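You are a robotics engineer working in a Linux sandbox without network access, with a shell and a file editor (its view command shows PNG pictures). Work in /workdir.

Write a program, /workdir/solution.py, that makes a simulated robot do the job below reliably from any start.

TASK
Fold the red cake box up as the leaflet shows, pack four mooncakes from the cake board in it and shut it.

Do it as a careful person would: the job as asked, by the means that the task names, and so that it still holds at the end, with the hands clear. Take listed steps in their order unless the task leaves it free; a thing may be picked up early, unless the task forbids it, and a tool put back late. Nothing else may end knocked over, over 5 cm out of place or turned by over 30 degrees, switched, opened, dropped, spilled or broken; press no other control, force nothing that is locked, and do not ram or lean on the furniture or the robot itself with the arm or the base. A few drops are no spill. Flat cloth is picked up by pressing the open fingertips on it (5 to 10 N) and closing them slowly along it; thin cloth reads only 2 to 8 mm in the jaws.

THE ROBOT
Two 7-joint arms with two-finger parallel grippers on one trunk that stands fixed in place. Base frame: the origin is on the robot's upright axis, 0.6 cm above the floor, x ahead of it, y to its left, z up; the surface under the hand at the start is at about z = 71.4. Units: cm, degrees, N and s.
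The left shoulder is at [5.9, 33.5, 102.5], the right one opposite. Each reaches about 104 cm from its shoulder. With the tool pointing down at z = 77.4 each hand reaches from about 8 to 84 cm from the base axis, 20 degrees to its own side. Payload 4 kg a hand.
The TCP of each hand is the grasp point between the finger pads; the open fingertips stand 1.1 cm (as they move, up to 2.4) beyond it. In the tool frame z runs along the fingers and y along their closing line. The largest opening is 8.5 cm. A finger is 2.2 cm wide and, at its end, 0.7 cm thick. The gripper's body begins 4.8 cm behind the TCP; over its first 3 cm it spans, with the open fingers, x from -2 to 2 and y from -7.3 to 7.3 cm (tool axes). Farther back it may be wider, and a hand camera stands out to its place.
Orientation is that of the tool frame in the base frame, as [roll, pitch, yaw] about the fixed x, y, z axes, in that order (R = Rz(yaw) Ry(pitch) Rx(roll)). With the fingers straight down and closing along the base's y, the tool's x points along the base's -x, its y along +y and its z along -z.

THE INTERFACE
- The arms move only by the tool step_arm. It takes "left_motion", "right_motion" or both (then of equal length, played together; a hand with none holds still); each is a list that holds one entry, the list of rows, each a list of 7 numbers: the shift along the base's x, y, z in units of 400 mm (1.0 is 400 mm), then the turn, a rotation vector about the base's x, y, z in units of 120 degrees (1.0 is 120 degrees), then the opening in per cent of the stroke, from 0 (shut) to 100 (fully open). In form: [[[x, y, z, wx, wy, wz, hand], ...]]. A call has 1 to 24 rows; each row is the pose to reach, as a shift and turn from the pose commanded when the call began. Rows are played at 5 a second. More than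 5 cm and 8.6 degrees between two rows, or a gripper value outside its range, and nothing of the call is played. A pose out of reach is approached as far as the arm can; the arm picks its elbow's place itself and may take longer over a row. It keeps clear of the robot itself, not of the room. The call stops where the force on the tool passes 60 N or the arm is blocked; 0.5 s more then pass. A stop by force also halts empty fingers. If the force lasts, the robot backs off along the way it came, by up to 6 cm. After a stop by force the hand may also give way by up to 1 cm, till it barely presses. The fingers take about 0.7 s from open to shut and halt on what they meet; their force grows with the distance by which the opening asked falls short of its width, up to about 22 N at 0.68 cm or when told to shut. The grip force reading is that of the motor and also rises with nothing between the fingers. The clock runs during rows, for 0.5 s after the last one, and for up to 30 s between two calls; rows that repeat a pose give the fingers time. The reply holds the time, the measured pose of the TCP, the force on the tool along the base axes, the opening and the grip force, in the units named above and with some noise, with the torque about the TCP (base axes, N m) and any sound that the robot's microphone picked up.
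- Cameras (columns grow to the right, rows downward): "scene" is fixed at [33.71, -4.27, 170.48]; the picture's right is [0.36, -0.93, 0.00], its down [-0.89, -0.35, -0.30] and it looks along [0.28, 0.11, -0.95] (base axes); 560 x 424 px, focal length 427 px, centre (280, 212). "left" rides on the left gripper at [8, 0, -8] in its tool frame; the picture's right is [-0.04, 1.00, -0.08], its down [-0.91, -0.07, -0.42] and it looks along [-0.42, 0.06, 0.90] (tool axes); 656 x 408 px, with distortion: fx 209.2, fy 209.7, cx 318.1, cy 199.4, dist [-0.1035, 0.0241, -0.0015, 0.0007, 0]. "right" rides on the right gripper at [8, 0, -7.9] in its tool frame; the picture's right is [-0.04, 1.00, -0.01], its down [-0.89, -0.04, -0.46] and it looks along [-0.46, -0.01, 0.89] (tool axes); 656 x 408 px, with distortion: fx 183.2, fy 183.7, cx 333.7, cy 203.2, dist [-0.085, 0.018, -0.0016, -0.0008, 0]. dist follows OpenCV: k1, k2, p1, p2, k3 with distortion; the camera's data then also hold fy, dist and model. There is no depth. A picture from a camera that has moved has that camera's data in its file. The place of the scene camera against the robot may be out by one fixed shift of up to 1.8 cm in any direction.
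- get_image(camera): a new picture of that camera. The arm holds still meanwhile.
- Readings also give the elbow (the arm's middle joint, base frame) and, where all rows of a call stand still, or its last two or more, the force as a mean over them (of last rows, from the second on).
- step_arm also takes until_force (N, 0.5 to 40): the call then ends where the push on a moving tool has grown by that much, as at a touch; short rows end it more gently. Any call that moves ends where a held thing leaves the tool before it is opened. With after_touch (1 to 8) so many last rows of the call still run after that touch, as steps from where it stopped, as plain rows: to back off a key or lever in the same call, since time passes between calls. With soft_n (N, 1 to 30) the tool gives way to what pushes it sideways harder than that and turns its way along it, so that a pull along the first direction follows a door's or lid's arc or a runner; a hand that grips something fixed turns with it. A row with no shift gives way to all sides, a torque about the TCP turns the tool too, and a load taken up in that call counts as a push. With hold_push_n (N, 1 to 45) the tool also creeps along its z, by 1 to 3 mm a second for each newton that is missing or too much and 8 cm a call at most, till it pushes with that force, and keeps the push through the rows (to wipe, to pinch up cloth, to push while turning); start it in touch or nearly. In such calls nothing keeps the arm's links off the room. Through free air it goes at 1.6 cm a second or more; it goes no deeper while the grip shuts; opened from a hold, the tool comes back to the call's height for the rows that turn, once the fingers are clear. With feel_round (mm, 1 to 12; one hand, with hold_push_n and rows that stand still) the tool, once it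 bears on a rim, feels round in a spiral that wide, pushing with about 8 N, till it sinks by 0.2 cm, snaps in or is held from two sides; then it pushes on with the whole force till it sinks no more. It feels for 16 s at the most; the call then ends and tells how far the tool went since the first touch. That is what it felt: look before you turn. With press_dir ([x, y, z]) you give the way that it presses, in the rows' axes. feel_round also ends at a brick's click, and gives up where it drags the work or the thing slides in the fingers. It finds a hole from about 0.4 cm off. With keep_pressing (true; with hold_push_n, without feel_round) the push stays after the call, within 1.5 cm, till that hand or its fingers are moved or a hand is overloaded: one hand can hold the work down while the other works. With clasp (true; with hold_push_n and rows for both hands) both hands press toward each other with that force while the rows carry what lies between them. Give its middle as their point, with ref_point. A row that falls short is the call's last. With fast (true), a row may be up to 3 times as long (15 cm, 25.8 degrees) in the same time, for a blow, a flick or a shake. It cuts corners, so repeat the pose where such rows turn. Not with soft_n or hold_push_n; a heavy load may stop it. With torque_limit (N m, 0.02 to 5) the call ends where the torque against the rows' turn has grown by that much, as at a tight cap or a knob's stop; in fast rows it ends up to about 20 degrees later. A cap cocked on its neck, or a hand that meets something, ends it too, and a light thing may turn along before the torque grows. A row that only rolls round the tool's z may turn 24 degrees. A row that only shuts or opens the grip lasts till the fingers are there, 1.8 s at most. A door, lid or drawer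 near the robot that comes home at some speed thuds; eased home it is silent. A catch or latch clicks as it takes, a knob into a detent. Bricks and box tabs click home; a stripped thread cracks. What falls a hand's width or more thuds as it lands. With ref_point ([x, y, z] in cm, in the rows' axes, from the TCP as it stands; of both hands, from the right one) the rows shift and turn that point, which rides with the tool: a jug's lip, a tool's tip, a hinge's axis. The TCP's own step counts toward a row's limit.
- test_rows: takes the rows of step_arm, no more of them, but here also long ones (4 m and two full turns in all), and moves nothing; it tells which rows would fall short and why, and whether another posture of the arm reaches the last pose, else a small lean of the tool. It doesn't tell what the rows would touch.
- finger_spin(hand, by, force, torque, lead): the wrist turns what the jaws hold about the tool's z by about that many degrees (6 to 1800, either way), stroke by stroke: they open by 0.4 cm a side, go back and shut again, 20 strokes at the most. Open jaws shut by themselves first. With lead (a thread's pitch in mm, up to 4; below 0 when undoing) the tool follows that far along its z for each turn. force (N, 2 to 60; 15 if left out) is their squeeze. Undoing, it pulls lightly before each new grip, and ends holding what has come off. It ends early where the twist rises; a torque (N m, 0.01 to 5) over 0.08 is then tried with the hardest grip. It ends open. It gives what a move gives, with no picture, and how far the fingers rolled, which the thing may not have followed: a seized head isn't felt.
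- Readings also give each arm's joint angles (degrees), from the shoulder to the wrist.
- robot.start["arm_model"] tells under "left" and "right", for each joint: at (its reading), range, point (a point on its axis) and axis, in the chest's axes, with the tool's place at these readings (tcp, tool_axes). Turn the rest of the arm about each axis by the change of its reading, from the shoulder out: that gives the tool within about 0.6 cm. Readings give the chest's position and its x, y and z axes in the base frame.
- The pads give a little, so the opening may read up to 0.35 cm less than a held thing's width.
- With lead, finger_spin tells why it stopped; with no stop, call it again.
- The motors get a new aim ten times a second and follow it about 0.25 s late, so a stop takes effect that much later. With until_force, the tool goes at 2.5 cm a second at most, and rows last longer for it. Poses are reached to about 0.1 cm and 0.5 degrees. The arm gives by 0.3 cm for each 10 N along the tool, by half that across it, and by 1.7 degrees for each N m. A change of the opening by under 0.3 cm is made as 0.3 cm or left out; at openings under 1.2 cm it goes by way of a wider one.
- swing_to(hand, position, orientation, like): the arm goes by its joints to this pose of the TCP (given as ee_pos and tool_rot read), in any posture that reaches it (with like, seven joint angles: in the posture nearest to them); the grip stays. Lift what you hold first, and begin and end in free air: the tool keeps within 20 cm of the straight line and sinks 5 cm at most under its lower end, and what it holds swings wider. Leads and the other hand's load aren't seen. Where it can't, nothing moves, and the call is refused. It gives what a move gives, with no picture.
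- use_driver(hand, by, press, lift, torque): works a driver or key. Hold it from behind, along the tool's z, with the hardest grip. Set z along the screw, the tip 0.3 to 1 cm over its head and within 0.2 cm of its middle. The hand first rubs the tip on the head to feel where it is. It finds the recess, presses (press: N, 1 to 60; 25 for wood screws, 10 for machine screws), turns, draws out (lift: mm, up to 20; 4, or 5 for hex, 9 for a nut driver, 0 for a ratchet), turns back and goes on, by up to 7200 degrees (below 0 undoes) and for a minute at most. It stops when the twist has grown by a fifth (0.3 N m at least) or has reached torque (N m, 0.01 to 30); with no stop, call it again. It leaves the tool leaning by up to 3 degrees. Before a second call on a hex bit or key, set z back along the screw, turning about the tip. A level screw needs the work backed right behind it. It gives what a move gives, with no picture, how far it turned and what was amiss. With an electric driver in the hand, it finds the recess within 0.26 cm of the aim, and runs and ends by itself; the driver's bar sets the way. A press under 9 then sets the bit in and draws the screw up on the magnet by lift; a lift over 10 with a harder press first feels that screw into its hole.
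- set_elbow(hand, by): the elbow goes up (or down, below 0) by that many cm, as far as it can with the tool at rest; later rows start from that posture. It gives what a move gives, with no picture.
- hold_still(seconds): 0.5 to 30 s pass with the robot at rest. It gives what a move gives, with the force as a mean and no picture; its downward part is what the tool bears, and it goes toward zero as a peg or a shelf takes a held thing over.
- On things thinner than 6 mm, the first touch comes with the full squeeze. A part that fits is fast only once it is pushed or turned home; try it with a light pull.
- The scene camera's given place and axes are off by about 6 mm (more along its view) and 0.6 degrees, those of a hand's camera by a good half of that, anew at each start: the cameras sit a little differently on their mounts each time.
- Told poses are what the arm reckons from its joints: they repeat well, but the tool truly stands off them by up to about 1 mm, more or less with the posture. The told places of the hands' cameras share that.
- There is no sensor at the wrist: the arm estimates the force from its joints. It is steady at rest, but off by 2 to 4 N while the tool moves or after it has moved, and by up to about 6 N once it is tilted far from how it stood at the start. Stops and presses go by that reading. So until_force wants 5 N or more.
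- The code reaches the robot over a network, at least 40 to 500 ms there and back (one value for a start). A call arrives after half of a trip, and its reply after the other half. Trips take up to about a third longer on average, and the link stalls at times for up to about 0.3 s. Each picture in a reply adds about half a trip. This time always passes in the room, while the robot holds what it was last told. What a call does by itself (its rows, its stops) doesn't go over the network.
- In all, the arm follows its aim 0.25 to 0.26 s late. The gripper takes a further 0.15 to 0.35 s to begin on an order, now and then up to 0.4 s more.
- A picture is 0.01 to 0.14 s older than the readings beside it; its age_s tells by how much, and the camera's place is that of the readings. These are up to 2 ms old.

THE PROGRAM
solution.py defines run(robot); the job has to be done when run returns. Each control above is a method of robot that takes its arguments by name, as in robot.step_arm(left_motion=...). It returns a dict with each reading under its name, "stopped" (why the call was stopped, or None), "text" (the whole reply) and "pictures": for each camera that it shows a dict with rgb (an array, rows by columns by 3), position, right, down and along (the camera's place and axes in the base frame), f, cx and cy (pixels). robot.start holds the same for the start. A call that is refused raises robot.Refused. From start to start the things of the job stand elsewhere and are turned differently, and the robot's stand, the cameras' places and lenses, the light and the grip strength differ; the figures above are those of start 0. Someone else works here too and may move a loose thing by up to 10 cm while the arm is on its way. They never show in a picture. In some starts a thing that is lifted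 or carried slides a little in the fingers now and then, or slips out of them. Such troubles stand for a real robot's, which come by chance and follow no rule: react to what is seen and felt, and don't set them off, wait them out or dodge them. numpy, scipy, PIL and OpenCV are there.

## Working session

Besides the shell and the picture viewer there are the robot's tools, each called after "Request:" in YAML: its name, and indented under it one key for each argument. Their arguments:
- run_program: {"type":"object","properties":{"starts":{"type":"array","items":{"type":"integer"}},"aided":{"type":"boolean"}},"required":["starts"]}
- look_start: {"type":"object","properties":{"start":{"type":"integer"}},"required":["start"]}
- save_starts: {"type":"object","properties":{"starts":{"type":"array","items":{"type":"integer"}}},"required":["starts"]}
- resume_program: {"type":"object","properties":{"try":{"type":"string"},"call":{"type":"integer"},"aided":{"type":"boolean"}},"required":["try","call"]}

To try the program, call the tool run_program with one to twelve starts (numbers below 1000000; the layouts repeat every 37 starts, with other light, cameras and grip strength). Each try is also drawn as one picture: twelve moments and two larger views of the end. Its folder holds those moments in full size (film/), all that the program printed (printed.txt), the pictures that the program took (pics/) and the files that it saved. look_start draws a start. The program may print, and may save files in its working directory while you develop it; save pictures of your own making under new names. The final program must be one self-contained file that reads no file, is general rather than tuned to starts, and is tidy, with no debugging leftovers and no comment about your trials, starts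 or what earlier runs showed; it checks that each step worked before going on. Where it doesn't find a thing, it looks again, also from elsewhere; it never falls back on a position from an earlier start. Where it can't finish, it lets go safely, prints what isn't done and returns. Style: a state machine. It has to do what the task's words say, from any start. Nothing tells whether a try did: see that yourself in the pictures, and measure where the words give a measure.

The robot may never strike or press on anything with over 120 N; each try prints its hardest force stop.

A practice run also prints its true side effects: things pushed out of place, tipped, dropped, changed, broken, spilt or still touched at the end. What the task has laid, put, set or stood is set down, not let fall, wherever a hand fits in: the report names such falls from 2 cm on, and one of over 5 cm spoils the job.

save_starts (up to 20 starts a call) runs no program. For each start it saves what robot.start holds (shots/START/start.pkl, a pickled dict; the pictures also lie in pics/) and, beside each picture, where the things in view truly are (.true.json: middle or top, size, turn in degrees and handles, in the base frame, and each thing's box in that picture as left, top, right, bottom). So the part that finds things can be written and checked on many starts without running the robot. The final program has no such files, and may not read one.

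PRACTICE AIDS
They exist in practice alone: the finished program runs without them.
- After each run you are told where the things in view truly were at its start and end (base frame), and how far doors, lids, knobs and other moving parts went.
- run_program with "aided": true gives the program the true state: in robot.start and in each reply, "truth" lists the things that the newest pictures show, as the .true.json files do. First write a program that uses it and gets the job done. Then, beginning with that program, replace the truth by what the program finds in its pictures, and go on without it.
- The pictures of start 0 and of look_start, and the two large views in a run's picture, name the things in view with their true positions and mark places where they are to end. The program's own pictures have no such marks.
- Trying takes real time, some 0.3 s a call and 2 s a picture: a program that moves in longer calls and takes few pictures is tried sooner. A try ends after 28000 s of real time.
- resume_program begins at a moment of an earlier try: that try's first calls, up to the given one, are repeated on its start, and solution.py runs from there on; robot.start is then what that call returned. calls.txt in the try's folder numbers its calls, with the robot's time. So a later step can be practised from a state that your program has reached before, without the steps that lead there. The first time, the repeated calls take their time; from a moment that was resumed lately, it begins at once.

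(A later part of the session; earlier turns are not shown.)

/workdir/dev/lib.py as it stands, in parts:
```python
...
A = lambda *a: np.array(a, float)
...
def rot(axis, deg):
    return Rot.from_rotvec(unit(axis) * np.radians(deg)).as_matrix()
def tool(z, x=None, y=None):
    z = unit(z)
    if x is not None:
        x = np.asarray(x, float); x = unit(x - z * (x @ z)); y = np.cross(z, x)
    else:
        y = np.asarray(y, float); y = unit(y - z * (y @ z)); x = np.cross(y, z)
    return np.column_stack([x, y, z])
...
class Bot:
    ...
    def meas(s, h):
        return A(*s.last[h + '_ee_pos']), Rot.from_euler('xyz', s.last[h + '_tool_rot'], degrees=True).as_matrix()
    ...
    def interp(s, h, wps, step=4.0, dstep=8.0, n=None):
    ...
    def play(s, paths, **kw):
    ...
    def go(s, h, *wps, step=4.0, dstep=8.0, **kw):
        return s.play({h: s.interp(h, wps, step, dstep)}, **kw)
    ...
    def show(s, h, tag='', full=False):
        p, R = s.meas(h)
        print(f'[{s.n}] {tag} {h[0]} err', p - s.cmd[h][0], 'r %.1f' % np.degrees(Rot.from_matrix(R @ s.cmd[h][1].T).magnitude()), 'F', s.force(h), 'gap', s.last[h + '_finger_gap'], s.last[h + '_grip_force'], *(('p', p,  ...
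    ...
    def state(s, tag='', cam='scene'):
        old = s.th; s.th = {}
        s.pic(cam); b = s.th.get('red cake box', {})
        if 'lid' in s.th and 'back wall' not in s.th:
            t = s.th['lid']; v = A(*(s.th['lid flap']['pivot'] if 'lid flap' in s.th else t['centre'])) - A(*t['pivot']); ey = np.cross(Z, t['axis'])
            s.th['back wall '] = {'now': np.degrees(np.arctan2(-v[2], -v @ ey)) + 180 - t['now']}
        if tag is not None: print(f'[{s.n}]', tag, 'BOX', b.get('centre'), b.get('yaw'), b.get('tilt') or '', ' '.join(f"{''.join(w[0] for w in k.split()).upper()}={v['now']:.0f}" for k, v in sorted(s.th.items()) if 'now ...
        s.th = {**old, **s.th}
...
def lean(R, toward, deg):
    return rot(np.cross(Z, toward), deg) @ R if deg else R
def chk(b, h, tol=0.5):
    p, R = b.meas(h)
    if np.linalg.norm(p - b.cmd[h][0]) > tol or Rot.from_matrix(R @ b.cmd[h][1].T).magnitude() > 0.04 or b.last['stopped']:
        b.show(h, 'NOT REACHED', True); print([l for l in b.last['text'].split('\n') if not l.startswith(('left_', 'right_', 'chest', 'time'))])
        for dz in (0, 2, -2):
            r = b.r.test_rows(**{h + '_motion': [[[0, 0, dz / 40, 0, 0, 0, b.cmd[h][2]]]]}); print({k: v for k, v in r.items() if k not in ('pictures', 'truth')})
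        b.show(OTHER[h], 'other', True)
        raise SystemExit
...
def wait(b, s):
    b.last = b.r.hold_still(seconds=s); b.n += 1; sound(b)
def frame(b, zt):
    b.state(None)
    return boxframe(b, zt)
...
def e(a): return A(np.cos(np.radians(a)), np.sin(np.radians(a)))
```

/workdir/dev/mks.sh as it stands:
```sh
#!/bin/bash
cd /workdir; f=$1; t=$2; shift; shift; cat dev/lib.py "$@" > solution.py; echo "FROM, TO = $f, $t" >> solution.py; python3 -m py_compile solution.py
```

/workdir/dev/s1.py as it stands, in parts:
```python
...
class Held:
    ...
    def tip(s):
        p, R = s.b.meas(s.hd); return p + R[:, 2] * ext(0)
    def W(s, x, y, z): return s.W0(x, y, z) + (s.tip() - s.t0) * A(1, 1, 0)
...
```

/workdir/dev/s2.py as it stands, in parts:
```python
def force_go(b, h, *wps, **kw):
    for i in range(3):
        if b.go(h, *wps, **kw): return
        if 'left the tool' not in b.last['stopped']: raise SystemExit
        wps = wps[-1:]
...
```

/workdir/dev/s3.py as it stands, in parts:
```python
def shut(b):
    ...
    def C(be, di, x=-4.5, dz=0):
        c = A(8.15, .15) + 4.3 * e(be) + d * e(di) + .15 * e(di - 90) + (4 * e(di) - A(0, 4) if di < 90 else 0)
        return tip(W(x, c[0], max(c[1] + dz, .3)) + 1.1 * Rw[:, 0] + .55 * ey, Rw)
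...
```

```bash
cd /workdir && cat dev/s1.py dev/s2.py dev/s3.py
```

```text
zt = 71.46
class Held:
    def __init__(s, b, hd, x, y, Rf, up=8):
        s.b, s.hd = b, hd
        s.W0, s.ex, s.ey = frame(b, zt); R = Rf(s.ex, s.ey); p = s.W0(x, y, 0)
        b.go(hd, tip(p + up * Z, R)); chk(b, hd)
        b.go(hd, tip(p + 1 * Z, R), step=1.5); s.t0 = s.tip()
        b.go(hd, tip(p - 1.5 * Z, R), step=0.6)
    def tip(s):
        p, R = s.b.meas(s.hd); return p + R[:, 2] * ext(0)
    def W(s, x, y, z): return s.W0(x, y, z) + (s.tip() - s.t0) * A(1, 1, 0)
    def off(s, up=9): s.b.go(s.hd, (s.b.cmd[s.hd][0] + (up + 1.5) * Z,), step=1.5)
def lift(b, k, wk, hinge, U, L, Rw, top, pull):
    sx = np.sign(Rw[:, 0] @ U); H = k.W(*hinge, 0); hd = k.hd
    def P(u, z): return tip(H + u * U + z * Z + sx * 1.1 * Rw[:, 0], Rw)
    def corner():
        p, R = b.meas(wk); c = p + R[:, 2] * ext(0) - sx * 1.1 * R[:, 0] - H; return A(c @ U, c[2])
    b.go(wk, P(L + .8, 9), P(L + .8, 1)); chk(b, wk); b.go(wk, P(L + .8, -0.25), step=0.5); H[2] += corner()[1]
    b.go(wk, P(L + .8, -0.1), P(L, -0.1), step=0.5); h0 = b.cmd[hd][0]
    b.play({wk: b.interp(wk, [P(L - 1.7, -0.1)], n=5), hd: b.interp(hd, [(h0 + pull * U,)], n=5)}); c = corner(); b.show(wk, c); b.show(hd)
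    def arc1(th): return P(*(A(c[0] - L, 0.15) + L * e(th) - 0.15 * e(th + 90) + A(0.08, 0.05) * (min(th / 4, 4) * e(th + 90) - np.interp(th, [30, 50], [21, 16]) * e(th))))
    b.go(wk, *[arc1(t) for t in range(0, top + 1, 4)], *S2, *S2, step=0.5); b.show(wk, corner())
    b.play({wk: b.interp(wk, [P(L + 1, L * e(top)[1])], n=6), hd: b.interp(hd, [(h0,)], n=3)}); b.go(wk, P(L + 1.2, 0.3), step=1); b.state('rest', cam=wk)
def side(b, sg):
    wk = 'left' if sg < 0 else 'right'; hd = OTHER[wk]
    W, ex, ey = frame(b, zt); U = sg * ex; Rw = tool(-Z, x=-U)
    b.go(wk, tip(W(sg * 16, 0, 9), Rw)); chk(b, wk)
    k = Held(b, hd, 0, 0, lambda ex, ey: lean(tool(-Z, x=-ey), -sg * ex, 25))
    lift(b, k, wk, (sg * 7.65, 0), U, 4.35, Rw, 48, 0.5)
    H = k.W(sg * 7.65, 0, 0)
    def P(u, z, t=0):
        R = lean(Rw, U, t); return tip(H + u * U + z * Z - 1.1 * R[:, 0], R)
    def arc(th): return P(*(A(0, .15) + 3.6 * e(th) - .15 * e(th + 90)), np.interp(th, [50, 95], [0, 20]))
    b.go(wk, P(4.0, 0.3), *[arc(t) for t in np.linspace(15, 162, 24)], step=0.7); wait(b, 6); b.show(wk)
    b.go(wk, arc(125), arc(100), arc(80), arc(65), P(7, 9), step=1.5); b.state('released', cam=wk)
    k.off()
def ears(b, sg):
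    wk = 'left' if sg < 0 else 'right'; hd = OTHER[wk]
    W, ex, ey = frame(b, zt); U = sg * ex; R = tool(-Z, x=-ey)
    b.go(wk, tip(W(sg * 15, 0, 9), R)); chk(b, wk)
    for sy in (-1, 1):
        k = Held(b, hd, 0, -4 * sy, lambda ex, ey: lean(tool(-Z, x=-ey), -sg * ex, 25), 3)
        Hh = k.W(sg * 7.65, sy * 7.83, 0)
        def E(th, z=1.2):
            t = np.radians(th); er = sy * ey * np.cos(t) - U * np.sin(t); en = -sy * ey * np.sin(t) - U * np.cos(t)
            return tip(Hh + 3.9 * er - 1.3 * en + z * Z, R)
        b.go(wk, E(-60, 7)); chk(b, wk); b.go(wk, E(-60), step=1.5); chk(b, wk)
        b.go(wk, *[E(t) for t in range(-48, 161, 8)]); b.show(wk); b.state('bent', cam=wk); wait(b, 3)
        b.go(wk, E(135), E(110), E(90), E(70), E(60), E(60, 7), E(-60, 7)); b.state('rel', cam=wk)
        if sy > 0:
            b.go(wk, tip(k.W(sg * 11.5, 3, 7), R), tip(k.W(sg * 11.5, 3, 2.5), R), tip(k.W(sg * 8.8, 3, 2.5), R), *S2, step=1); b.show(wk); b.state('square', cam=wk)
            b.go(wk, tip(k.W(sg * 11.5, 3, 2.5), R), tip(k.W(sg * 14, 3, 9), R), step=1); b.state('rel', cam=wk)
        k.off(3 if sy < 0 else 9)
def front(b):
    wk, hd = 'left', 'right'
    W, ex, ey = frame(b, zt); Rw = tool(-Z, x=-ey); U = -ey
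    b.go(wk, tip(W(-15, -18, 9), Rw))
    k = Held(b, hd, 0, 2, lambda ex, ey: lean(lean(tool(-Z, x=-ex), ex, 8), ey, 20))
    lift(b, k, wk, (0, -12.9), U, 4.2, Rw, 56, 0.9)
    H = k.W(0, -8.15, 0)
    def P(u, z, t=0):
        R = lean(Rw, U, t); return tip(H + u * U + z * Z + 1.1 * R[:, 0], R)
    def curl(a): return P(*(A(0, 0.1) + 4.32 * e(a) + .69 * e(2 * a) + 2.7 * e(3 * a + 12)), min(20, a * 1.5))
    b.go(wk, P(8.5, 0.3), *[curl(a) for a in np.arange(0, 41, 2)], step=0.7); wait(b, 2)
    b.go(wk, curl(30), curl(20), P(9, 3, 10), P(8, 0.6, 10), step=1); b.state('rest', cam=wk)
    b.go(wk, P(6, 0.7, 15), P(4.7, 0.8, 18), *[P(*(3.4 * e(t)), np.interp(t, [15, 30, 55, 85], [20, 30, 25, 0])) for t in range(18, 91, 8)], step=0.7); b.show(wk); wait(b, 3)
    b.go(wk, P(4, 3), P(6, 5), P(6, 11)); b.state('rest', cam=wk)
    k.off(3)
def roll(b):
    wk, hd = 'left', 'right'
    k = Held(b, hd, 0, 2, lambda ex, ey: lean(lean(tool(-Z, x=-ex), ex, 8), ey, 20), 3); ex, ey = k.ex, k.ey
    Rw = tool(-Z, x=ex)
    def G(yi, z, g, t=0):
        R = lean(Rw, -ey, t); return tip(k.W(-2.5, yi, z) + R[:, 1] * g / 2, R, g)
    b.go(wk, G(-14.5, 11, 3, 20)); chk(b, wk)
    b.go(wk, G(-14.5, 5.8, 3, 20), step=1.5)
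    b.go(wk, G(-11, 6.5, 3, 20), G(-8.5, 6.6, 3, 20), G(-7, 6.3, 3, 20), G(-6.0, 5.7, 3, 20), G(-5.6, 5.0, 3, 20), G(-5.4, 4.3, 3.3, 20), G(-5.2, 3.6, 3.5, 20), step=1)
    for a in ((-5.2, 3.6, 3.5, 20), (-5.0, 2.8, 3.7, 18), (-4.8, 2, 3.7, 14), (-4.8, 1.0, 3.7, 5), (-5.7, 0.9, 2.7), (-6.4, 0.8, 2.0), (-6.9, 0.7, 1.5), (-7.3, 0.6, 1.0), (-7.8, 0.5, 0), (-7.6, 0.4, 0)):
        b.go(wk, G(*a), *S2, step=0.5); b.show(wk, a); b.state(cam=wk)
        if (b.meas(wk)[0] - b.cmd[wk][0])[2] > 1.6: raise SystemExit
    b.go(wk, G(-6.3, 1.0, 3), *S2, *S2); b.state('open', cam=wk)
    b.go(wk, G(-6.3, 8, 3)); k.off(); b.state('up', cam=wk)
STAGES = [lambda b: side(b, -1), lambda b: side(b, 1), lambda b: ears(b, 1), lambda b: ears(b, -1), front, roll]
def main(robot):
    b = Bot(robot)
    for i, f in enumerate(STAGES):
        if FROM <= i <= TO:
            print('=== stage', i, 'after call', b.n); f(b)
    print('=== end', b.n)
def force_go(b, h, *wps, **kw):
    for i in range(3):
        if b.go(h, *wps, **kw): return
        if 'left the tool' not in b.last['stopped']: raise SystemExit
        wps = wps[-1:]
class Pinch:
    def __init__(s, b, hd='right', x=2.5, press=True, ln=0):
        s.b, s.hd, s.x = b, hd, x
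        s.W, s.ex, s.ey = frame(b, zt); U = s.ex if hd == 'right' else -s.ex; s.R = lean(tool(-Z, x=-U), U, ln)
        b.go(hd, tip(s.W(x, -7.8, 9), s.R, 3)); chk(b, hd)
        b.go(hd, tip(s.W(x, -7.8, 1.0), s.R, 3), step=1.5); b.go(hd, tip(s.W(x, -7.8, 1.0), s.R, 0), *S2, *S2); b.show(hd, 'pinch')
        if press: s.press()
    def press(s): s.b.go(s.hd, tip(s.W(s.x, -7.8, 0.6), s.R, 0), step=0.5); s.b.show(s.hd, 'press')
    def tilt(s, a):
        T = rot(s.ex, a); o = s.W(s.x, -8.3, 0); return tip(o + T @ (s.W(s.x, -7.8, 1.0) - o), T @ s.R)
    def off(s):
        force_go(s.b, s.hd, tip(s.W(s.x, -7.8, 0.6), s.R, 0)); force_go(s.b, s.hd, *[tip(s.W(s.x, -7.8, 0.8), s.R, 3)] * 4); s.b.go(s.hd, tip(s.W(s.x, -7.8, 9), s.R, 3))
    def L(s, be, x, r, n=0):
        T = rot(s.ex, be); return s.W(x, 8.15, 0.15) + T @ (r * s.ey + n * Z)
def raise_lid(b):
    W, ex, ey = frame(b, zt)
    Rw = lean(tool(-Z, x=ex), -ex, 55)
    b.go('left', tip(W(-16, -8, 13), tool(-Z, x=ex)), tip(W(-15, 19, 8), Rw)); chk(b, 'left'); b.show('left', full=True)
    k = Pinch(b, press=False)
    b.go('right', *[k.tilt(a) for a in range(3, 22, 3)]); b.show('right', 'tilt', True); b.state('tilt', 'left')
    b.go('left', tip(W(-8.5, 19, 7), Rw), step=2); b.state('under', 'left')
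    b.go('right', *[k.tilt(a) for a in range(18, -1, -2)]); b.show('right', 'flat'); b.show('left'); b.state('flat', 'left')
    k.press()
    for be in (45, 60, 75, 88):
        b.go('left', *[tip(k.L(t, -8.7, 14, np.interp(t, [35, 90], [-2.6, -1.4])), Rw) for t in (be - 8, be)], step=1.5); b.show('left', be); b.state(be, 'left')
    wait(b, 3); b.state('held')
    b.go('left', *[tip(k.L(t, -8.7, 14, -2), Rw) for t in (75, 60, 45)], tip(k.L(45, -15, 14, -2), Rw), step=2); b.state('rest', 'left')
    k.off(); b.state('off')

class LidHeld(Held):
    def __init__(s, b, hd, fr, x=0, rho=12):
        s.b, s.hd = b, hd; s.W0, s.ex, s.ey = fr
        s.R = lean(tool(-Z, x=-s.ey), s.ex if hd == 'right' else -s.ex, 25)
        s.arc = lambda a, d=0: tip(s.W0(x, *(A(8.15, 1 + d) + rho * e(a))), s.R)
        b.go(hd, s.arc(50, 3), s.arc(50)); chk(b, hd)
        b.go(hd, *[s.arc(a) for a in range(45, -1, -5)], step=1.1); b.show(hd, 'lid'); s.t0 = s.W0(x, 8.15 + rho, 1)
        b.go(hd, s.arc(0, -2.5), step=.6); b.show(hd, 'lid pressed')
    def off(s):
        s.b.go(s.hd, *[s.arc(a) for a in range(0, 51, 5)], s.arc(50, 5), step=1.1)
def wing(b, sg):
    wk = 'left' if sg < 0 else 'right'; hd = OTHER[wk]
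    fr = W, ex, ey = frame(b, zt); U = sg * ex; Rw = tool(-Z, x=-U)
    H = W(sg * 7.22, 20.5, 0)
    def P(u, z, t=35):
        R = lean(Rw, U, t); return tip(H + u * U + z * Z - 1.1 * R[:, 0], R)
    def do(tag, *w, **kw):
        force_go(b, wk, *w, **kw); b.show(wk, tag); b.state('', wk)
    b.go(wk, tip(W(sg * 16, 0, 12), Rw), P(7, 8), P(6, 3)); chk(b, wk); do('under', P(1.3, 1.5), step=2)
    k = LidHeld(b, hd, fr); b.show(wk); b.state('pressed', wk)
    H = k.W(sg * 7.22, 20.5, 0)
    def arc(th): return P(*(A(0, .15) + np.interp(th, [50, 90, 150], [1.9, 2.4, 2.7]) * e(th) - .15 * e(th + 90)), np.interp(th, [60, 110], [35, 20]))
    do(90, *[arc(t) for t in np.linspace(55, 90, 6)], step=.7)
    do(160, *[arc(t) for t in np.linspace(97, 160, 8)], step=.7)
    do(175, arc(175), P(-2.7, -.3, 20), step=.7); wait(b, 4)
    do('rel', arc(140), arc(115), arc(90), arc(70), P(7, 9, 20), step=1.5)
    k.off(); b.state('off', wk)
    b.go(wk, tip(W(sg * 16, 8, 14), tool(-Z, x=-ey)))
def flap(b):
    wk, hd = 'left', 'right'
    fr = W, ex, ey = frame(b, zt); Rw = tool(-Z, x=-ey)
    H = W(0, 27.75, 0)
    def P(x, u, z, t):
        R = lean(Rw, -ex, t); return tip(H + x * ex + u * ey + z * Z - 1.1 * R[:, 0], R)
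    def do(tag, *w, **kw):
        force_go(b, wk, *w, **kw); b.show(wk, tag); b.state('', wk)
    b.go(wk, tip(W(-16, 8, 12), Rw), P(-14, 1.6, 6, 45)); chk(b, wk); do('under', P(-8, 1.6, .9, 45), P(-4.6, 1.6, .8, 45), step=2); b.show(wk, full=True)
    k = LidHeld(b, hd, fr, 0, 13); b.show(wk); b.state('pressed', wk)
    H = k.W(0, 27.75, 0)
    def arc(th): return P(np.interp(th, [45, 100], [-4.4, -3]), *(A(0, .15) + np.interp(th, [30, 80], [1.9, 2.7]) * e(th) - .15 * e(th + 90)), np.interp(th, [35, 95], [45, 20]))
    do(90, *[arc(t) for t in np.linspace(30, 90, 8)], step=.7)
    do(160, *[arc(t) for t in np.linspace(97, 160, 8)], step=.7)
    do(172, arc(172), step=.7); wait(b, 4)
    do('rel', arc(140), arc(115), arc(90), P(-3, 1, 3.5, 20), P(-3, 1, 7, 20), P(-15, 0, 9, 20), step=1.5)
    k.off(); b.state('off', wk)
    b.go(wk, tip(W(-16, 8, 14), tool(-Z, x=-ey)))
def flap_face(b):
    wk, hd = 'left', 'right'
    W, ex, ey = frame(b, zt)
    b.go(wk, tip(W(-16, 15, 25), tool(-Z, x=ex), 8)); chk(b, wk)
    k = Held(b, hd, 2, 0, lambda ex, ey: lean(tool(-Z, x=-ey), ex, 25)); W = k.W; ex, ey = k.ex, k.ey
    R0 = lean(tool(-Z, x=ex), -ex, 15)
    def cap(be, g, up=0): return tip(W(-1, 8.15 + 23 * e(be)[0] - g / 2, 23 * e(be)[1] - 1.9 + up), R0, g)
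    def face(be, th, g=0, r=1.4):
        c = A(8.15, .15) + 19.55 * e(be) + r * e(be + th) + (max(g, .3) / 2 - .15) * e(be + th + 90); return tip(W(-1, *c), rot(ex, be + th - 90) @ R0, g)
    def do(tag, *w, **kw):
        force_go(b, wk, *w, **kw); b.show(wk, tag)
    b.go(wk, cap(26, 8, 11)); chk(b, wk)
    do('down', cap(26, 8), step=2)
    do('up', *[cap(be, np.interp(be, [50, 86], [8, 3])) for be in np.linspace(30, 86, 10)], step=2)
    do('grip', face(87, 3, 2), *S2, face(87, 3, 1), *S2, face(87, 3), *S2)
    path = lambda t: face(np.interp(t, [3, 70, 145], [87, 35, 25]), t)
    do(92, *[path(t) for t in np.linspace(3, 92, 16)[1:]], step=2); b.show(wk, full=True)
    do('back', *[face(34, t) for t in np.linspace(85, 52, 5)])
    do('open', face(34, 52, 2), *S2, *S2, face(34, 52, 2, 10), tip(W(-18, 5, 20), tool(-Z, x=ex)))
    k.off(); b.state()
STAGES += [raise_lid, lambda b: wing(b, 1), lambda b: wing(b, -1), flap_face]
def shut(b):
    W, ex, ey = frame(b, zt); wk, hd = 'left', 'right'
    Rw = lean(tool(-Z, x=ex), -ex, 55); d = 7.5
    def C(be, di, x=-4.5, dz=0):
        c = A(8.15, .15) + 4.3 * e(be) + d * e(di) + .15 * e(di - 90) + (4 * e(di) - A(0, 4) if di < 90 else 0)
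        return tip(W(x, c[0], max(c[1] + dz, .3)) + 1.1 * Rw[:, 0] + .55 * ey, Rw)
    def do(tag, *w, **kw):
        force_go(b, wk, *w, **kw); b.show(wk, tag); b.state('', wk)
    b.go(wk, tip(W(-16, 18, 16), tool(-Z, x=ex)), C(15, 15, -13, 6), C(15, 15, -12)); chk(b, wk)
    Rs = lean(lean(tool(-Z, x=-ey), ex, 15), -ey, 20)
    def S(z, y=-7.9): return tip(W(-2, y, z) + 1.1 * Rs[:, 0], Rs)
    b.go(hd, S(12)); chk(b, hd); b.go(hd, S(6), step=2); b.go(hd, S(3.8), step=.5); b.show(hd, 'top', True)
    do('under', C(15, 15, -6), step=2)
    do('up', *[C(min(t, .75 * t + 12), t) for t in range(20, 91, 10)], step=1.5)
    do('125', C(82, 100), C(84, 112), C(85, 125), step=1.5)
    do(152, C(90, 140), C(90, 152), step=.7)
    Rv = lean(lean(tool(-Z, x=-ey), ex, 15), -ey, 5)
    def T(al, ph, r=2.5):
        c = A(8.15, 4.45) + 15.3 * e(180 - al) + r * e(180 + ph) + .15 * e(90 + ph); return tip(W(-2, *c) + 1.1 * Rv[:, 0], Rv)
    b.go(hd, S(5.4), S(6.5, -9.5), step=.5); b.state('left alone', wk)
    b.go(hd, T(28, 20, 6), T(28, 0, 4), T(28, 0)); b.state('above', wk)
    b.go(hd, *[T(28, t) for t in range(10, 71, 10)], step=.5); b.show(hd); b.state('folded', wk)
    for al, ph in ((22, 77), (16, 83), (12, 88)):
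        b.play({wk: b.interp(wk, [C(90, 180 - al)], n=4), hd: b.interp(hd, [T(al, ph)], n=4)}); b.show(wk); b.state(al, wk)
    do(174, C(90, 174), step=.4)
    if (b.meas(wk)[0] - b.cmd[wk][0])[2] > .6: raise SystemExit
    b.go(hd, S(5.5, -9), S(9, -12), step=.5); b.state('horn off', wk)
    for a in ((90, 180), (92, 183)): do(a, C(*a), step=.7)
    for dz in (.7, 1.5, 3): do('rel', C(92, 183, dz=dz), step=.5)
    do('rel', C(90, 180, -4.5, dz=10), step=1); wait(b, 20); b.state('end', wk)
def cakes(b):
    W, ex, ey = frame(b, zt); h = 'right'
    R = rot(Z, -45) @ tool(-Z, x=-ey)
    for c, (x, y), lo in zip(([49.7, -16.3], [58.5, -15.6], [49.7, -29.2], [56.2, -25.2]), ((-3.1, 3.3), (3.1, 3.3), (-3.1, -2.9), (3.1, -2.9)), (4.7, 4.6, 4.5, 4.4)):
        p = A(*c, 72.7 + .5)
        b.go(h, tip(p + 10 * Z, R, 6), tip(p + 3 * Z, R, 6)); b.go(h, tip(p, R, 6), step=1)
        for g in np.arange(5.0 if lo > 4.65 else 4.8, lo - .01, -.05 if lo > 4.55 else -.1):
            b.go(h, (None, None, pct(g + .5)), (None, None, pct(g)), *S2); print('  g %.2f' % g, b.last[h + '_finger_gap'], b.last[h + '_grip_force'])
        b.go(h, tip(p + 7 * Z, R, g), step=1.5); b.show(h, 'lifted')
        b.go(h, tip(W(x, y, 8), R, g), step=2.5); b.go(h, tip(W(x, y, .8), R, g), step=1); b.show(h, 'down')
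        b.go(h, (None, None, pct(5.5)), *S2, tip(W(x, y, 10), R, 5.5), step=2); b.state('', h); print([k['centre'] for k in b.cakes])
STAGES += [cakes, shut]
```

```bash
cd /workdir && python3 - <<'E'
s=open('dev/s3.py').read()
s=s.replace("""    b.go(wk, tip(W(-16, 18, 16), tool(-Z, x=ex)), C(15, 15, -13, 6)""","""    b.show(wk,'start',True)
    if b.meas(wk)[0][0] > 68: b.go(wk, (b.meas(wk)[0] + A(-4, 18, 0),)); b.show(wk,'back',True)
    b.go(wk, tip(W(-16, 12, 16), tool(-Z, x=ex)), C(15, 15, -13, 6)""")
open('dev/s3.py','w').write(s)
E
dev/mks.sh 11 11 dev/s1.py dev/s2.py dev/s3.py; tail -5 runs/042_start33/calls.txt; ls runs/042_start33 runs/042_start33/film; cat tools/cam.py tools/last.sh tools/truth.py
```

```text
297 526.8 s get_image
298 528.3 s step_arm
299 528.4 s test_rows
300 528.6 s test_rows
301 528.8 s test_rows
runs/042_start33:
calls.txt
film
film.png
pics
printed.txt
solution.py

runs/042_start33/film:
00_353s.png
01_372s.png
02_394s.png
03_394s.png
04_397s.png
05_418s.png
06_426s.png
07_451s.png
08_475s.png
09_503s.png
10_527s.png
11_529s.png
import json,cv2,numpy as np
def loadpic(f):
    c=json.load(open(f.replace('.png','.json')))
    for k in ('position','right','down','along','dist'):
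        if k in c: c[k]=np.array(c[k],float)
    c['rgb']=cv2.imread(f)[:,:,::-1].copy()
    return c
def project(c,P):
    d=np.asarray(P,float)-c['position']
    z=d@c['along'];z=np.where(z<1e-3,np.nan,z)
    x=d@c['right']/z;y=d@c['down']/z
    if 'dist' in c:
        k1,k2,p1,p2,k3=c['dist'];r=x*x+y*y;k=1+r*(k1+r*(k2+r*k3))
        x,y=x*k+2*p1*x*y+p2*(r+2*x*x),y*k+p1*(r+2*y*y)+2*p2*x*y
    return np.stack([x*c['f']+c['cx'],y*c.get('fy',c['f'])+c['cy']],-1)
def ray(c,uv):
    uv=np.asarray(uv,float).reshape(-1,1,2)
    K=np.array([[c['f'],0,c['cx']],[0,c.get('fy',c['f']),c['cy']],[0,0,1]])
    n=cv2.undistortPointsIter(uv,K,c.get('dist',np.zeros(5)),None,None,(3,50,1e-9)).reshape(-1,2) if hasattr(cv2,'undistortPointsIter') else cv2.undistortPoints(uv,K,c.get('dist',np.zeros(5))).reshape(-1,2)
    return c['along']+n[:,:1]*c['right']+n[:,1:]*c['down']
def onplane(c,uv,z):
    d=ray(c,uv);return c['position']+d*((z-c['position'][2])/d[:,2:])
def ortho(c,o,ex,ey,xr,yr,res):
    xs=np.arange(xr[0],xr[1],1/res);ys=np.arange(yr[1],yr[0],-1/res)
    P=np.asarray(o,float)+xs[None,:,None]*np.asarray(ex,float)+ys[:,None,None]*np.asarray(ey,float)
    uv=np.nan_to_num(project(c,P),nan=-99).astype(np.float32)
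    return cv2.remap(c['rgb'],uv[...,0]-.5,uv[...,1]-.5,cv2.INTER_CUBIC)[:,:,::-1].copy()
def grid(im,xr,yr,res,step=1,lab=2):
    o=im.copy()
    for x in np.arange(np.ceil(xr[0]/step)*step,xr[1],step):
        u=int(round((x-xr[0])*res));cv2.line(o,(u,0),(u,im.shape[0]),(255,255,255),1)
    for y in np.arange(np.ceil(yr[0]/step)*step,yr[1],step):
        v=int(round((yr[1]-y)*res));cv2.line(o,(0,v),(im.shape[1],v),(255,255,255),1)
    im=cv2.addWeighted(im,.8,o,.2,0)
    for x in np.arange(np.ceil(xr[0]/lab)*lab,xr[1],lab): cv2.putText(im,'%d'%x,(int((x-xr[0])*res),12),0,.4,(255,0,0),1)
    for y in np.arange(np.ceil(yr[0]/lab)*lab,yr[1],lab): cv2.putText(im,'%d'%y,(0,int((yr[1]-y)*res)),0,.4,(255,0,0),1)
    return im
#!/bin/bash
d=$(ls -d /workdir/runs/* | sort | tail -${1:-1} | head -1); echo $d; grep -v '^ *$' $d/printed.txt | cut -c1-${W:-200}
import json
def load(s):
    th={};cakes=[]
    for c in ['scene','left','right']:
        for t in json.load(open(f'/workdir/shots/{s}/pics/000_{c}.true.json'))['things']:
            if t['name']=='mooncake':
                if t['centre'] not in [k['centre'] for k in cakes]: cakes.append(t)
            else: th[t['name']]=t
    return th,cakes
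```

Request:
resume_program:
  try: "042_start33"
  call: 296
  aided: true

```text
start 33: the program ran to its end; ended at 596 s after 44 calls; force stops 0; side effects: cake box lid is still touched; picture: runs/043_start33/film.png
truly, at the start (base frame, cm): red cake box middle [48.4, 5.7, 71.7], turned -88.0 degrees; mooncake middle [49.7, -16.3, 74.1], turned 116.0 degrees; red cake box inside top [48.5, 5.7, 71.8], turned -88.0 degrees; mooncake middle [58.5, -15.6, 74.1], turned -158.0 degrees; mooncake middle [49.7, -29.2, 74.1], turned 38.0 degrees; mooncake middle [56.2, -25.2, 74.1], turned -35.0 degrees; red cake box left side middle [48.1, 15.5, 71.7], turned to 0.0 degrees (shut 90.0, open 0.0); red cake box left front ear middle [37.6, 15.2, 71.7], turned to -0.0 degrees (shut 90.0, open 0.0); red cake box front wall middle [38.0, 5.4, 71.7], turned to -0.0 degrees (shut 90.0, open 0.0); cake board middle [53.7, -22.5, 72.1], turned 101.0 degrees; red cake box wall top middle [35.6, 5.3, 71.7], turned to -0.0 degrees (shut 90.0, open 0.0); red cake box inner wall middle [33.1, 5.3, 71.7], turned to 0.0 degrees (shut 90.0, open 0.0); red cake box left back ear middle [58.4, 15.7, 71.7], turned to 0.0 degrees (shut 90.0, open 0.0); red cake box back wall middle [58.7, 6.0, 71.7], turned to -0.0 degrees (shut 90.0, open 0.0); red cake box right side middle [48.6, -4.1, 71.7], turned to 0.0 degrees (shut 90.0, open 0.0); red cake box right front ear middle [38.1, -4.4, 71.7], turned to -0.0 degrees (shut 90.0, open 0.0)
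truly, at the end (base frame, cm): red cake box middle [51.2, 5.6, 71.7], turned -91.0 degrees; mooncake middle [54.7, 8.8, 73.2], turned 113.0 degrees; mooncake middle [54.6, 2.6, 73.2], turned -161.0 degrees; mooncake middle [48.4, 8.8, 73.2], turned 35.0 degrees; mooncake middle [48.4, 2.6, 73.2], turned -36.0 degrees; red cake box lid flap middle [47.7, 5.6, 86.8], turned to 23.9 degrees (shut 90.0, open 0.0); red cake box wall top middle [43.4, 5.6, 76.0], turned to 86.3 degrees (shut 90.0, open 0.0); red cake box lid middle [54.9, 5.5, 81.1], turned to 61.5 degrees (shut 90.0, open 0.0); red cake box front wall middle [43.0, 5.6, 73.8], turned to 89.3 degrees (shut 90.0, open 0.0); red cake box inner wall middle [43.7, 5.6, 73.9], turned to 92.7 degrees (shut 90.0, open 0.0); red cake box left side middle [51.3, 13.2, 73.8], turned to 90.7 degrees (shut 90.0, open 0.0); red cake box right lid wing middle [53.5, -1.6, 80.1], turned to 93.4 degrees (shut 90.0, open 0.0); red cake box back wall middle [59.9, 5.5, 73.8], turned to 75.4 degrees (shut 90.0, open 0.0); red cake box right side middle [51.1, -2.0, 73.8], turned to 91.6 degrees (shut 90.0, open 0.0); red cake box right back ear middle [59.0, 0.3, 73.7], turned to 89.8 degrees (shut 90.0, open 0.0); cake board middle [53.7, -22.5, 72.1], turned 101.0 degrees
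truly, parts that move: red cake box left side turns from 90 (shut) to 0 (open) degrees: 0 at the start, 0 to 90.7 on the way, 90.7 at the end; red cake box left front ear turns from 90 (shut) to 0 (open) degrees: -0 at the start, -0 to 89.6 on the way, 89.6 at the end; red cake box front wall turns from 90 (shut) to 0 (open) degrees: -0 at the start, -0 to 90 on the way, 89.3 at the end; red cake box wall top turns from 90 (shut) to 0 (open) degrees: -0 at the start, -0 to 86.3 on the way, 86.3 at the end; red cake box inner wall turns from 90 (shut) to 0 (open) degrees: 0 at the start, 0 to 92.7 on the way, 92.7 at the end; red cake box left back ear turns from 90 (shut) to 0 (open) degrees: 0 at the start, 0 to 90.1 on the way, 88.7 at the end; red cake box back wall turns from 90 (shut) to 0 (open) degrees: -0 at the start, -0 to 90.6 on the way, 75.4 at the end; red cake box right side turns from 90 (shut) to 0 (open) degrees: 0 at the start, 0 to 91.8 on the way, 91.6 at the end
```

```bash
cd /workdir && tools/last.sh; ls runs/043_start33/pics | grep png | tr '\n' ' '
```

```text
/workdir/runs/043_start33
=== stage 11 after call 0
[1] start l err [0. 0. 0.] r 0.0 F [-0.6 -1.7  1.4] gap 2.02 0.0 p [73.75  8.87 90.11] q [ 13  76 -29   1  13 102  71] el [45.9, 24.6, 112.68]
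[2] back l err [-0.05  0.02  0.04] r 0.1 F [-2.7 -2.4  1.8] gap 2.02 0.1 p [69.7  26.89 90.15] q [-12  59 -31  45  11  82  80] el [40.9, 40.9, 124.59]
[6] top r err [0.09 0.09 0.84] r 0.9 F [-2.7 -1.9 15.2] gap 0.0 75.2 p [39.47  6.9  77.95] q [ 48  40  -7 117 103  11  30] el [24.39, -13.09, 134.7]
[7] under l err [-0.02  0.08  0.03] r 0.1 F [-1.2  0.8  3. ] gap 0.0 76.3
[8]  BOX [49.2, 5.8, 71.7] -88.0  BW=34 FW=90 IW=93 LBE=90 LLW=94 LS=91 LF=45 RS=92 WT=86
[9] up l err [0.   0.04 0.04] r 0.2 F [-0.2  2.9  2.9] gap 0.0 76.1
[10]  BOX [49.3, 5.6, 71.8] -90.0 1 BW=86 LFE=90 L=6
[11] 125 l err [ 0.01 -0.02  0.06] r 0.1 F [-0.7  1.3  1.8] gap 0.0 76.2
[12]  BOX [49.3, 5.6, 71.8] -90.0 1 BW=91 FW=89 L=34
[13] 152 l err [-0.03 -0.01  0.04] r 0.1 F [ 0.7 -0.8  0.5] gap 0.0 75.2
[14]  BOX [49.3, 5.6, 71.7] -90.0  L=62
[16] left alone BOX [49.3, 5.6, 71.7] -90.0  
[18] above BOX [49.3, 5.6, 71.7] -90.0  
[19]  r err [ 0.02 -0.03 -0.02] r 0.3 F [-1.8  0.8 -0.8] gap 0.0 74.6
[20] folded BOX [51.1, 5.5, 71.7] -91.0  L=67 LF=50 RLW=93
[21]  l err [-0.03  0.07  0.  ] r 0.2 F [0.2 0.8 1.2] gap 0.0 76.0
[22] 22 BOX [51.1, 5.5, 71.7] -91.0  L=72 LF=50
[23]  l err [-0.09  0.06  0.04] r 0.2 F [-2.8 -1.3  3. ] gap 0.0 75.6
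[24] 16 BOX [51.2, 5.6, 71.7] -91.0  L=77
[25]  l err [-0.05  0.04  0.11] r 0.2 F [-2.3  0.9  1.9] gap 0.0 76.2
[26] 12 BOX [51.3, 5.5, 71.7] -91.0  L=80
[27] 174 l err [-0.03  0.03  0.08] r 0.1 F [0.5 0.5 5. ] gap 0.0 76.4
[28]  BOX [51.3, 5.5, 71.7] -91.0  L=85 LF=45
[30] horn off BOX [51.3, 5.5, 71.7] -91.0  
[31] (90, 180) l err [-0.02  0.01  0.41] r 0.3 F [-2.2  0.7 10.5] gap 0.0 85.7
[32]  BOX [51.3, 5.5, 71.7] -91.0  L=87 LF=20
[33] (92, 183) l err [0.09 0.01 0.62] r 0.6 F [ 0.9 -1.4 15. ] gap 0.0 85.8
[34]  BOX [51.3, 5.5, 71.7] -91.0  L=88 LF=6
[35] rel l err [0.01 0.02 0.1 ] r 0.2 F [-0.5 -1.9  4.5] gap 0.0 85.5
[36]  BOX [51.2, 5.6, 71.7] -91.0  L=87 LF=19
[37] rel l err [-0.03  0.05  0.08] r 0.2 F [-2.7 -1.7  0.9] gap 0.0 76.4
[38]  BOX [51.2, 5.6, 71.7] -91.0  L=83 LF=24
[39] rel l err [-0.03  0.07  0.08] r 0.2 F [-0.6 -0.8  0. ] gap 0.0 76.0
[40]  BOX [51.2, 5.6, 71.7] -91.0  BW=87 L=78
[41] rel l err [0.01 0.05 0.06] r 0.1 F [-0.3  0.9  2.8] gap 0.0 76.1
[42]  BOX [51.2, 5.6, 71.7] -91.0  BW=75 LBE=89 L=62
[44] end BOX [51.2, 5.6, 71.7] -91.0  
=== end 44
346_right.png 347_scene.png 354_left.png 356_left.png 358_left.png 360_left.png 362_left.png 364_left.png 366_left.png 369_left.png 371_left.png 373_left.png 375_left.png 377_left.png 379_left.png 381_left.png 383_left.png 385_left.png 387_left.png 389_left.png 392_left.png 
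```

View /workdir/runs/043_start33/film.png

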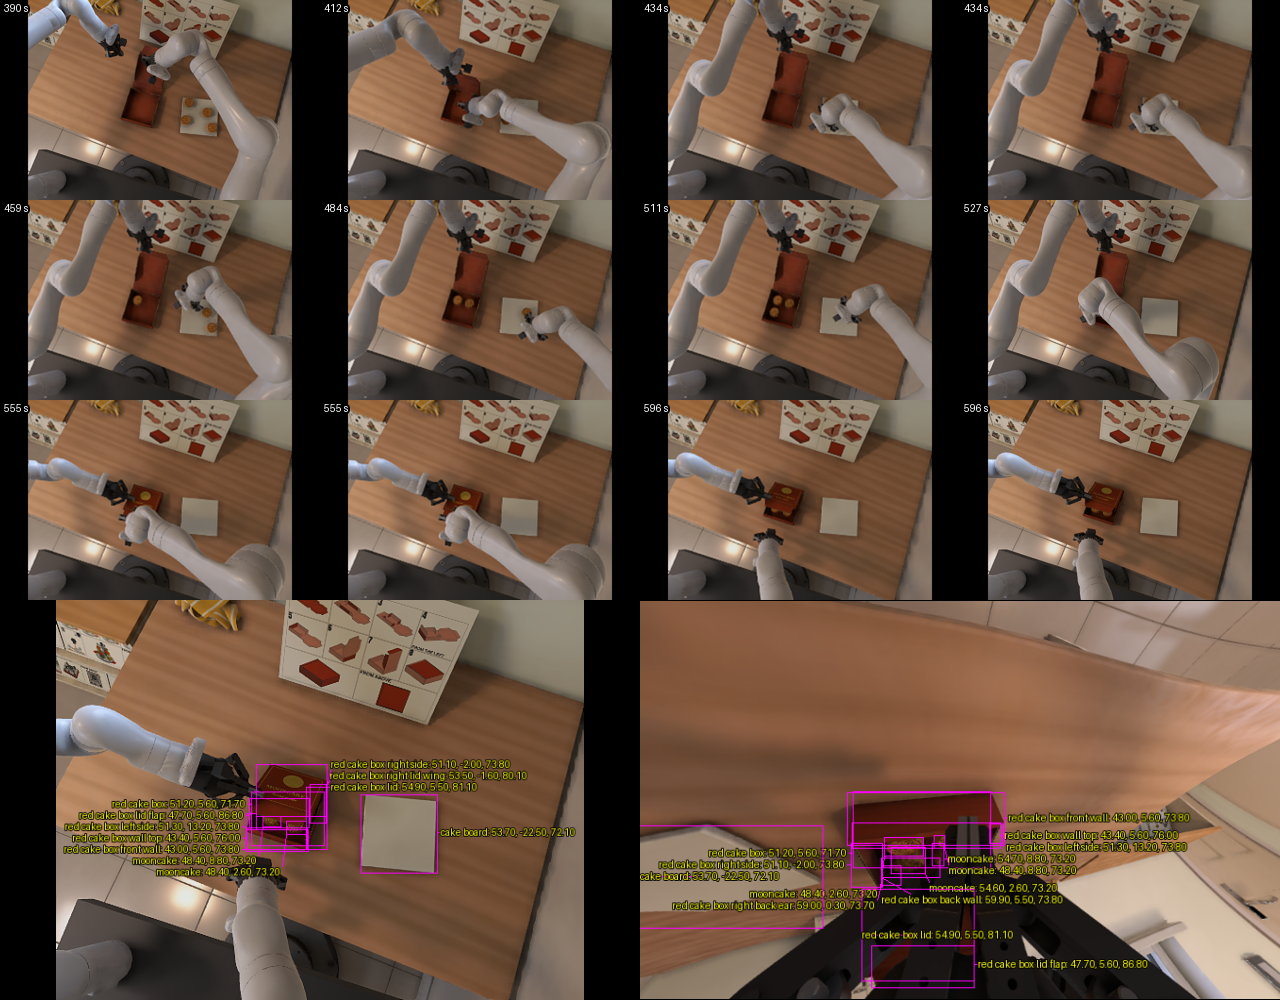

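```bash
cd /workdir && python3 - <<'E'
s=open('dev/s3.py').read()
i=s.index('def cakes')
new='''def shut(b):
    W, ex, ey = frame(b, zt); wk, hd = 'left', 'right'
    Rw = lean(tool(-Z, x=ex), -ex, 55); d = 7.3
    def C(be, di, x=-4.0, dz=0):
        c = A(8.15, .15) + 4.3 * e(be) + d * e(di) + .15 * e(di - 90) + (4 * e(di) - A(0, 4) if di < 90 else 0)
        c = A(c[0] + np.interp(di, [110, 150], [.55, 0]), max(c[1], .3))
        v = A(8.7, 3.0) - c
        if di >= 150: g, bt = np.hypot(*v), np.degrees(np.arctan2(-v[1], v[0]))
        else: g, bt = np.interp(di, [40, 110, 140], [0, 8.5, 8.5]), np.interp(di, [100, 150], [0, 34])
        R = rot(ex, -bt) @ Rw; c = c + g / 2 * e(-bt)
        return tip(W(x, c[0], c[1] + dz) + 1.1 * R[:, 0], R, g)
    def do(tag, *w, **kw):
        force_go(b, wk, *w, **kw); b.show(wk, tag); b.state('', wk)
    if b.meas(wk)[0][0] > 68: b.go(wk, (b.meas(wk)[0] + A(-4, 18, 0),))
    b.go(wk, tip(W(-16, 12, 16), tool(-Z, x=ex)), C(15, 15, -13, 6), C(15, 15, -12)); chk(b, wk)
    Rs = lean(lean(tool(-Z, x=-ey), ex, 15), -ey, 20)
    def S(z, y=-7.9): return tip(W(-2, y, z) + 1.1 * Rs[:, 0], Rs)
    b.go(hd, S(12)); chk(b, hd); b.go(hd, S(6), step=2); b.go(hd, S(3.8), step=.5); b.show(hd, 'top', True)
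    do('under', C(15, 15, -6), step=2)
    do('up', *[C(min(t, .75 * t + 12), t) for t in range(20, 91, 10)], step=1.5)
    do('125', C(82, 100), C(84, 112), C(85, 125), step=1.5)
    do(152, C(90, 140), C(90, 152), step=.7); b.show(wk, full=True)
    Rv = lean(lean(tool(-Z, x=-ey), ex, 15), -ey, 5)
    def T(al, ph, r=2.5):
        c = A(8.55, 4.45) + 15.3 * e(180 - al) + r * e(180 + ph) + .15 * e(90 + ph); return tip(W(-3, *c) + 1.1 * Rv[:, 0], Rv)
    b.go(hd, S(5.4), S(6.5, -9.5), step=.5); b.state('left alone', wk)
    def Q(y, z): return tip(W(-3, y, z) + 1.1 * Rs[:, 0], Rs)
    b.go(hd, Q(-10.5, 9.2), Q(-9, 9.2)); b.state('before', wk)
    b.go(hd, Q(-7, 8.2), step=.3); b.show(hd); b.state('folded', wk)
    b.go(hd, Q(-6.2, 7.4), step=.3); b.show(hd); b.state('folded', wk)
    for al, y, z in ((22, -6.4, 6.2), (16, -6.5, 5.2), (12, -6.7, 5.0)):
        b.play({wk: b.interp(wk, [C(90, 180 - al)], n=4), hd: b.interp(hd, [Q(y, z)], n=4)}); b.show(wk); b.state(al, wk)
    do(174, C(90, 174), step=.4)
    if (b.meas(wk)[0] - b.cmd[wk][0])[2] > 1.2: raise SystemExit
    b.go(hd, S(5.5, -9), S(9, -12), step=.5); b.state('horn off', wk)
    for a in ((90, 180), (92, 183)): do(a, C(*a), step=.7)
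    for dz in (.7, 1.5, 3): do('rel', C(92, 183, dz=dz), step=.5)
    do('rel', C(90, 180, dz=10), step=1); wait(b, 20); b.state('end', wk)
'''
open('dev/s3.py','w').write(new+s[i:])
E
dev/mks.sh 11 11 dev/s1.py dev/s2.py dev/s3.py
```

```text
(no output)
```

Request:
resume_program:
  try: "042_start33"
  call: 296
  aided: true

```text
start 33: the program ran to its end; ended at 564 s after 30 calls; force stops 0; side effects: cake box front is still touched; cake box roll is still touched; cake box lid is still touched; cake box flap is still touched; picture: runs/044_start33/film.png
truly, at the start (base frame, cm): red cake box middle [48.4, 5.7, 71.7], turned -88.0 degrees; mooncake middle [49.7, -16.3, 74.1], turned 116.0 degrees; red cake box inside top [48.5, 5.7, 71.8], turned -88.0 degrees; mooncake middle [58.5, -15.6, 74.1], turned -158.0 degrees; mooncake middle [49.7, -29.2, 74.1], turned 38.0 degrees; mooncake middle [56.2, -25.2, 74.1], turned -35.0 degrees; red cake box left side middle [48.1, 15.5, 71.7], turned to 0.0 degrees (shut 90.0, open 0.0); red cake box left front ear middle [37.6, 15.2, 71.7], turned to -0.0 degrees (shut 90.0, open 0.0); red cake box front wall middle [38.0, 5.4, 71.7], turned to -0.0 degrees (shut 90.0, open 0.0); cake board middle [53.7, -22.5, 72.1], turned 101.0 degrees; red cake box wall top middle [35.6, 5.3, 71.7], turned to -0.0 degrees (shut 90.0, open 0.0); red cake box inner wall middle [33.1, 5.3, 71.7], turned to 0.0 degrees (shut 90.0, open 0.0); red cake box left back ear middle [58.4, 15.7, 71.7], turned to 0.0 degrees (shut 90.0, open 0.0); red cake box back wall middle [58.7, 6.0, 71.7], turned to -0.0 degrees (shut 90.0, open 0.0); red cake box right side middle [48.6, -4.1, 71.7], turned to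 0.0 degrees (shut 90.0, open 0.0); red cake box right front ear middle [38.1, -4.4, 71.7], turned to -0.0 degrees (shut 90.0, open 0.0)
truly, at the end (base frame, cm): red cake box middle [49.4, 5.8, 71.7], turned -88.0 degrees; mooncake middle [52.7, 9.2, 73.2], turned 116.0 degrees; mooncake middle [52.9, 3.0, 73.2], turned -158.0 degrees; mooncake middle [46.4, 8.9, 73.2], turned 37.0 degrees; mooncake middle [46.6, 2.7, 73.2], turned -34.0 degrees; red cake box wall top middle [41.5, 5.6, 76.0], turned to 86.3 degrees (shut 90.0, open 0.0); red cake box lid flap middle [42.4, 5.6, 79.6], turned to 71.9 degrees (shut 90.0, open 0.0); red cake box front wall middle [41.2, 5.5, 73.8], turned to 89.3 degrees (shut 90.0, open 0.0); red cake box left back ear middle [57.0, 11.3, 73.8], turned to 89.2 degrees (shut 90.0, open 0.0); red cake box left lid wing middle [49.6, 12.9, 77.0], turned to 93.8 degrees (shut 90.0, open 0.0); red cake box lid middle [50.7, 5.9, 78.5], turned to 76.2 degrees (shut 90.0, open 0.0); red cake box back wall middle [57.7, 6.1, 73.8], turned to 84.6 degrees (shut 90.0, open 0.0); red cake box left side middle [49.1, 13.5, 73.8], turned to 90.7 degrees (shut 90.0, open 0.0); red cake box right back ear middle [57.4, 1.0, 73.7], turned to 89.3 degrees (shut 90.0, open 0.0); red cake box right lid wing middle [50.1, -1.2, 77.0], turned to 93.3 degrees (shut 90.0, open 0.0); red cake box right side middle [49.6, -1.7, 73.8], turned to 91.7 degrees (shut 90.0, open 0.0)
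truly, parts that move: red cake box left side turns from 90 (shut) to 0 (open) degrees: 0 at the start, 0 to 90.7 on the way, 90.7 at the end; red cake box left front ear turns from 90 (shut) to 0 (open) degrees: -0 at the start, -0 to 90 on the way, 90 at the end; red cake box front wall turns from 90 (shut) to 0 (open) degrees: -0 at the start, -0 to 90.5 on the way, 89.3 at the end; red cake box wall top turns from 90 (shut) to 0 (open) degrees: -0 at the start, -0 to 86.3 on the way, 86.3 at the end; red cake box inner wall turns from 90 (shut) to 0 (open) degrees: 0 at the start, 0 to 92.7 on the way, 92.7 at the end; red cake box left back ear turns from 90 (shut) to 0 (open) degrees: 0 at the start, 0 to 90.1 on the way, 89.2 at the end; red cake box back wall turns from 90 (shut) to 0 (open) degrees: -0 at the start, -0 to 90.6 on the way, 84.6 at the end; red cake box right side turns from 90 (shut) to 0 (open) degrees: 0 at the start, 0 to 91.7 on the way, 91.7 at the end
```

```bash
cd /workdir && tools/last.sh
```

```text
/workdir/runs/044_start33
=== stage 11 after call 0
[6] top r err [0.17 0.08 0.85] r 0.9 F [-2.5 -2.5 16.7] gap 0.0 76.3 p [39.56  6.9  77.96] q [ 48  40  -8 117 102  11  32] el [24.49, -13.21, 134.7]
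[7] under l err [-0.08  0.04  0.04] r 0.2 F [-3.4 -0.7  2.5] gap 0.0 76.3
[8]  BOX [49.3, 5.8, 71.7] -88.0  BW=34 FW=90 IW=93 LBE=90 LLW=94 LS=91 LF=45 RS=92 WT=86
[9] up l err [-0.05  0.11  0.06] r 0.3 F [-0.9 -0.3  0.6] gap 6.05 0.0
[10]  BOX [49.3, 5.8, 71.7] -89.0  BW=91 LFE=90 L=9
[11] 125 l err [-0.04  0.06  0.04] r 0.3 F [0.4 0.1 2.4] gap 8.53 0.2
[12]  BOX [49.3, 5.8, 71.7] -89.0  L=33 RBE=91 RLW=93
[13] 152 l err [-0.05  0.08 -0.01] r 0.2 F [1.2 0.3 2.3] gap 8.53 0.1
[14]  BOX [49.3, 5.8, 71.7] -89.0  L=62
[14]  l err [-0.05  0.08 -0.01] r 0.2 F [1.2 0.3 2.3] gap 8.53 0.1 p [55.12 10.32 78.2 ] q [-24  80 -46  71 -12  64  77] el [43.4, 50.5, 110.5]
[16] left alone BOX [49.3, 5.8, 71.7] -88.0  FW=89
[18] before BOX [49.3, 5.8, 71.7] -88.0  
[19]  r err [-0.2   0.02 -0.11] r 0.2 F [-3.7 -0.7  0.5] gap 0.0 85.8
[20] folded BOX [49.3, 5.8, 71.7] -89.0  BW=89 LF=64
[21]  r err [-0.14 -0.01 -0.09] r 0.3 F [-4.6  1.2 -0.4] gap 0.0 85.8
[22] folded BOX [49.3, 5.8, 71.7] -88.0  LF=84
[23]  l err [0.15 0.11 0.34] r 0.3 F [ 3.2 -0.8  6.7] gap 8.53 0.5
[24] 22 BOX [49.3, 5.9, 71.7] -88.0  BW=91 L=64 LF=86
[25]  l err [0.28 0.01 0.56] r 0.7 F [ 2.6 -0.8 12.2] gap 8.57 2.1
[26] 16 BOX [49.4, 5.8, 71.7] -88.0  L=68 LF=88
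[27]  l err [0.38 0.02 1.02] r 1.0 F [ 5.4  2.5 19. ] gap 8.57 3.3
[28] 12 BOX [49.3, 5.8, 71.7] -88.0  LF=87
[29] 174 l err [ 0.32 -0.06  1.54] r 1.6 F [ 2.2  2.1 29.7] gap 8.24 8.7
[30]  BOX [49.4, 5.8, 71.7] -88.0  BW=85 LBE=89 L=76 LF=72 RBE=89
```

```bash
cd /workdir && python3 - <<'E'
s=open('dev/s3.py').read()
i=s.index("    def Q(y, z)"); j=s.index("    do(174")
new='''    b.go(hd, S(9, -12), T(28, 10, 6), T(28, -10, 4), T(28, 0)); b.state('above', wk)
    for t0 in (10, 40): b.go(hd, *[T(28, t) for t in range(t0, t0 + 31, 10)], step=.5); b.show(hd); b.state('folded', wk)
    for al, ph in ((22, 77), (16, 83), (11, 88)):
        b.play({wk: b.interp(wk, [C(90, 180 - al)], n=4), hd: b.interp(hd, [T(al, ph)], n=4)}); b.show(wk); b.state(al, wk)
'''
s=s[:i]+new+s[j:]
s=s.replace("A(8.55, 4.45)","A(8.35, 4.45)")
open('dev/s3.py','w').write(s)
E
dev/mks.sh 11 11 dev/s1.py dev/s2.py dev/s3.py
```

```text
(no output)
```

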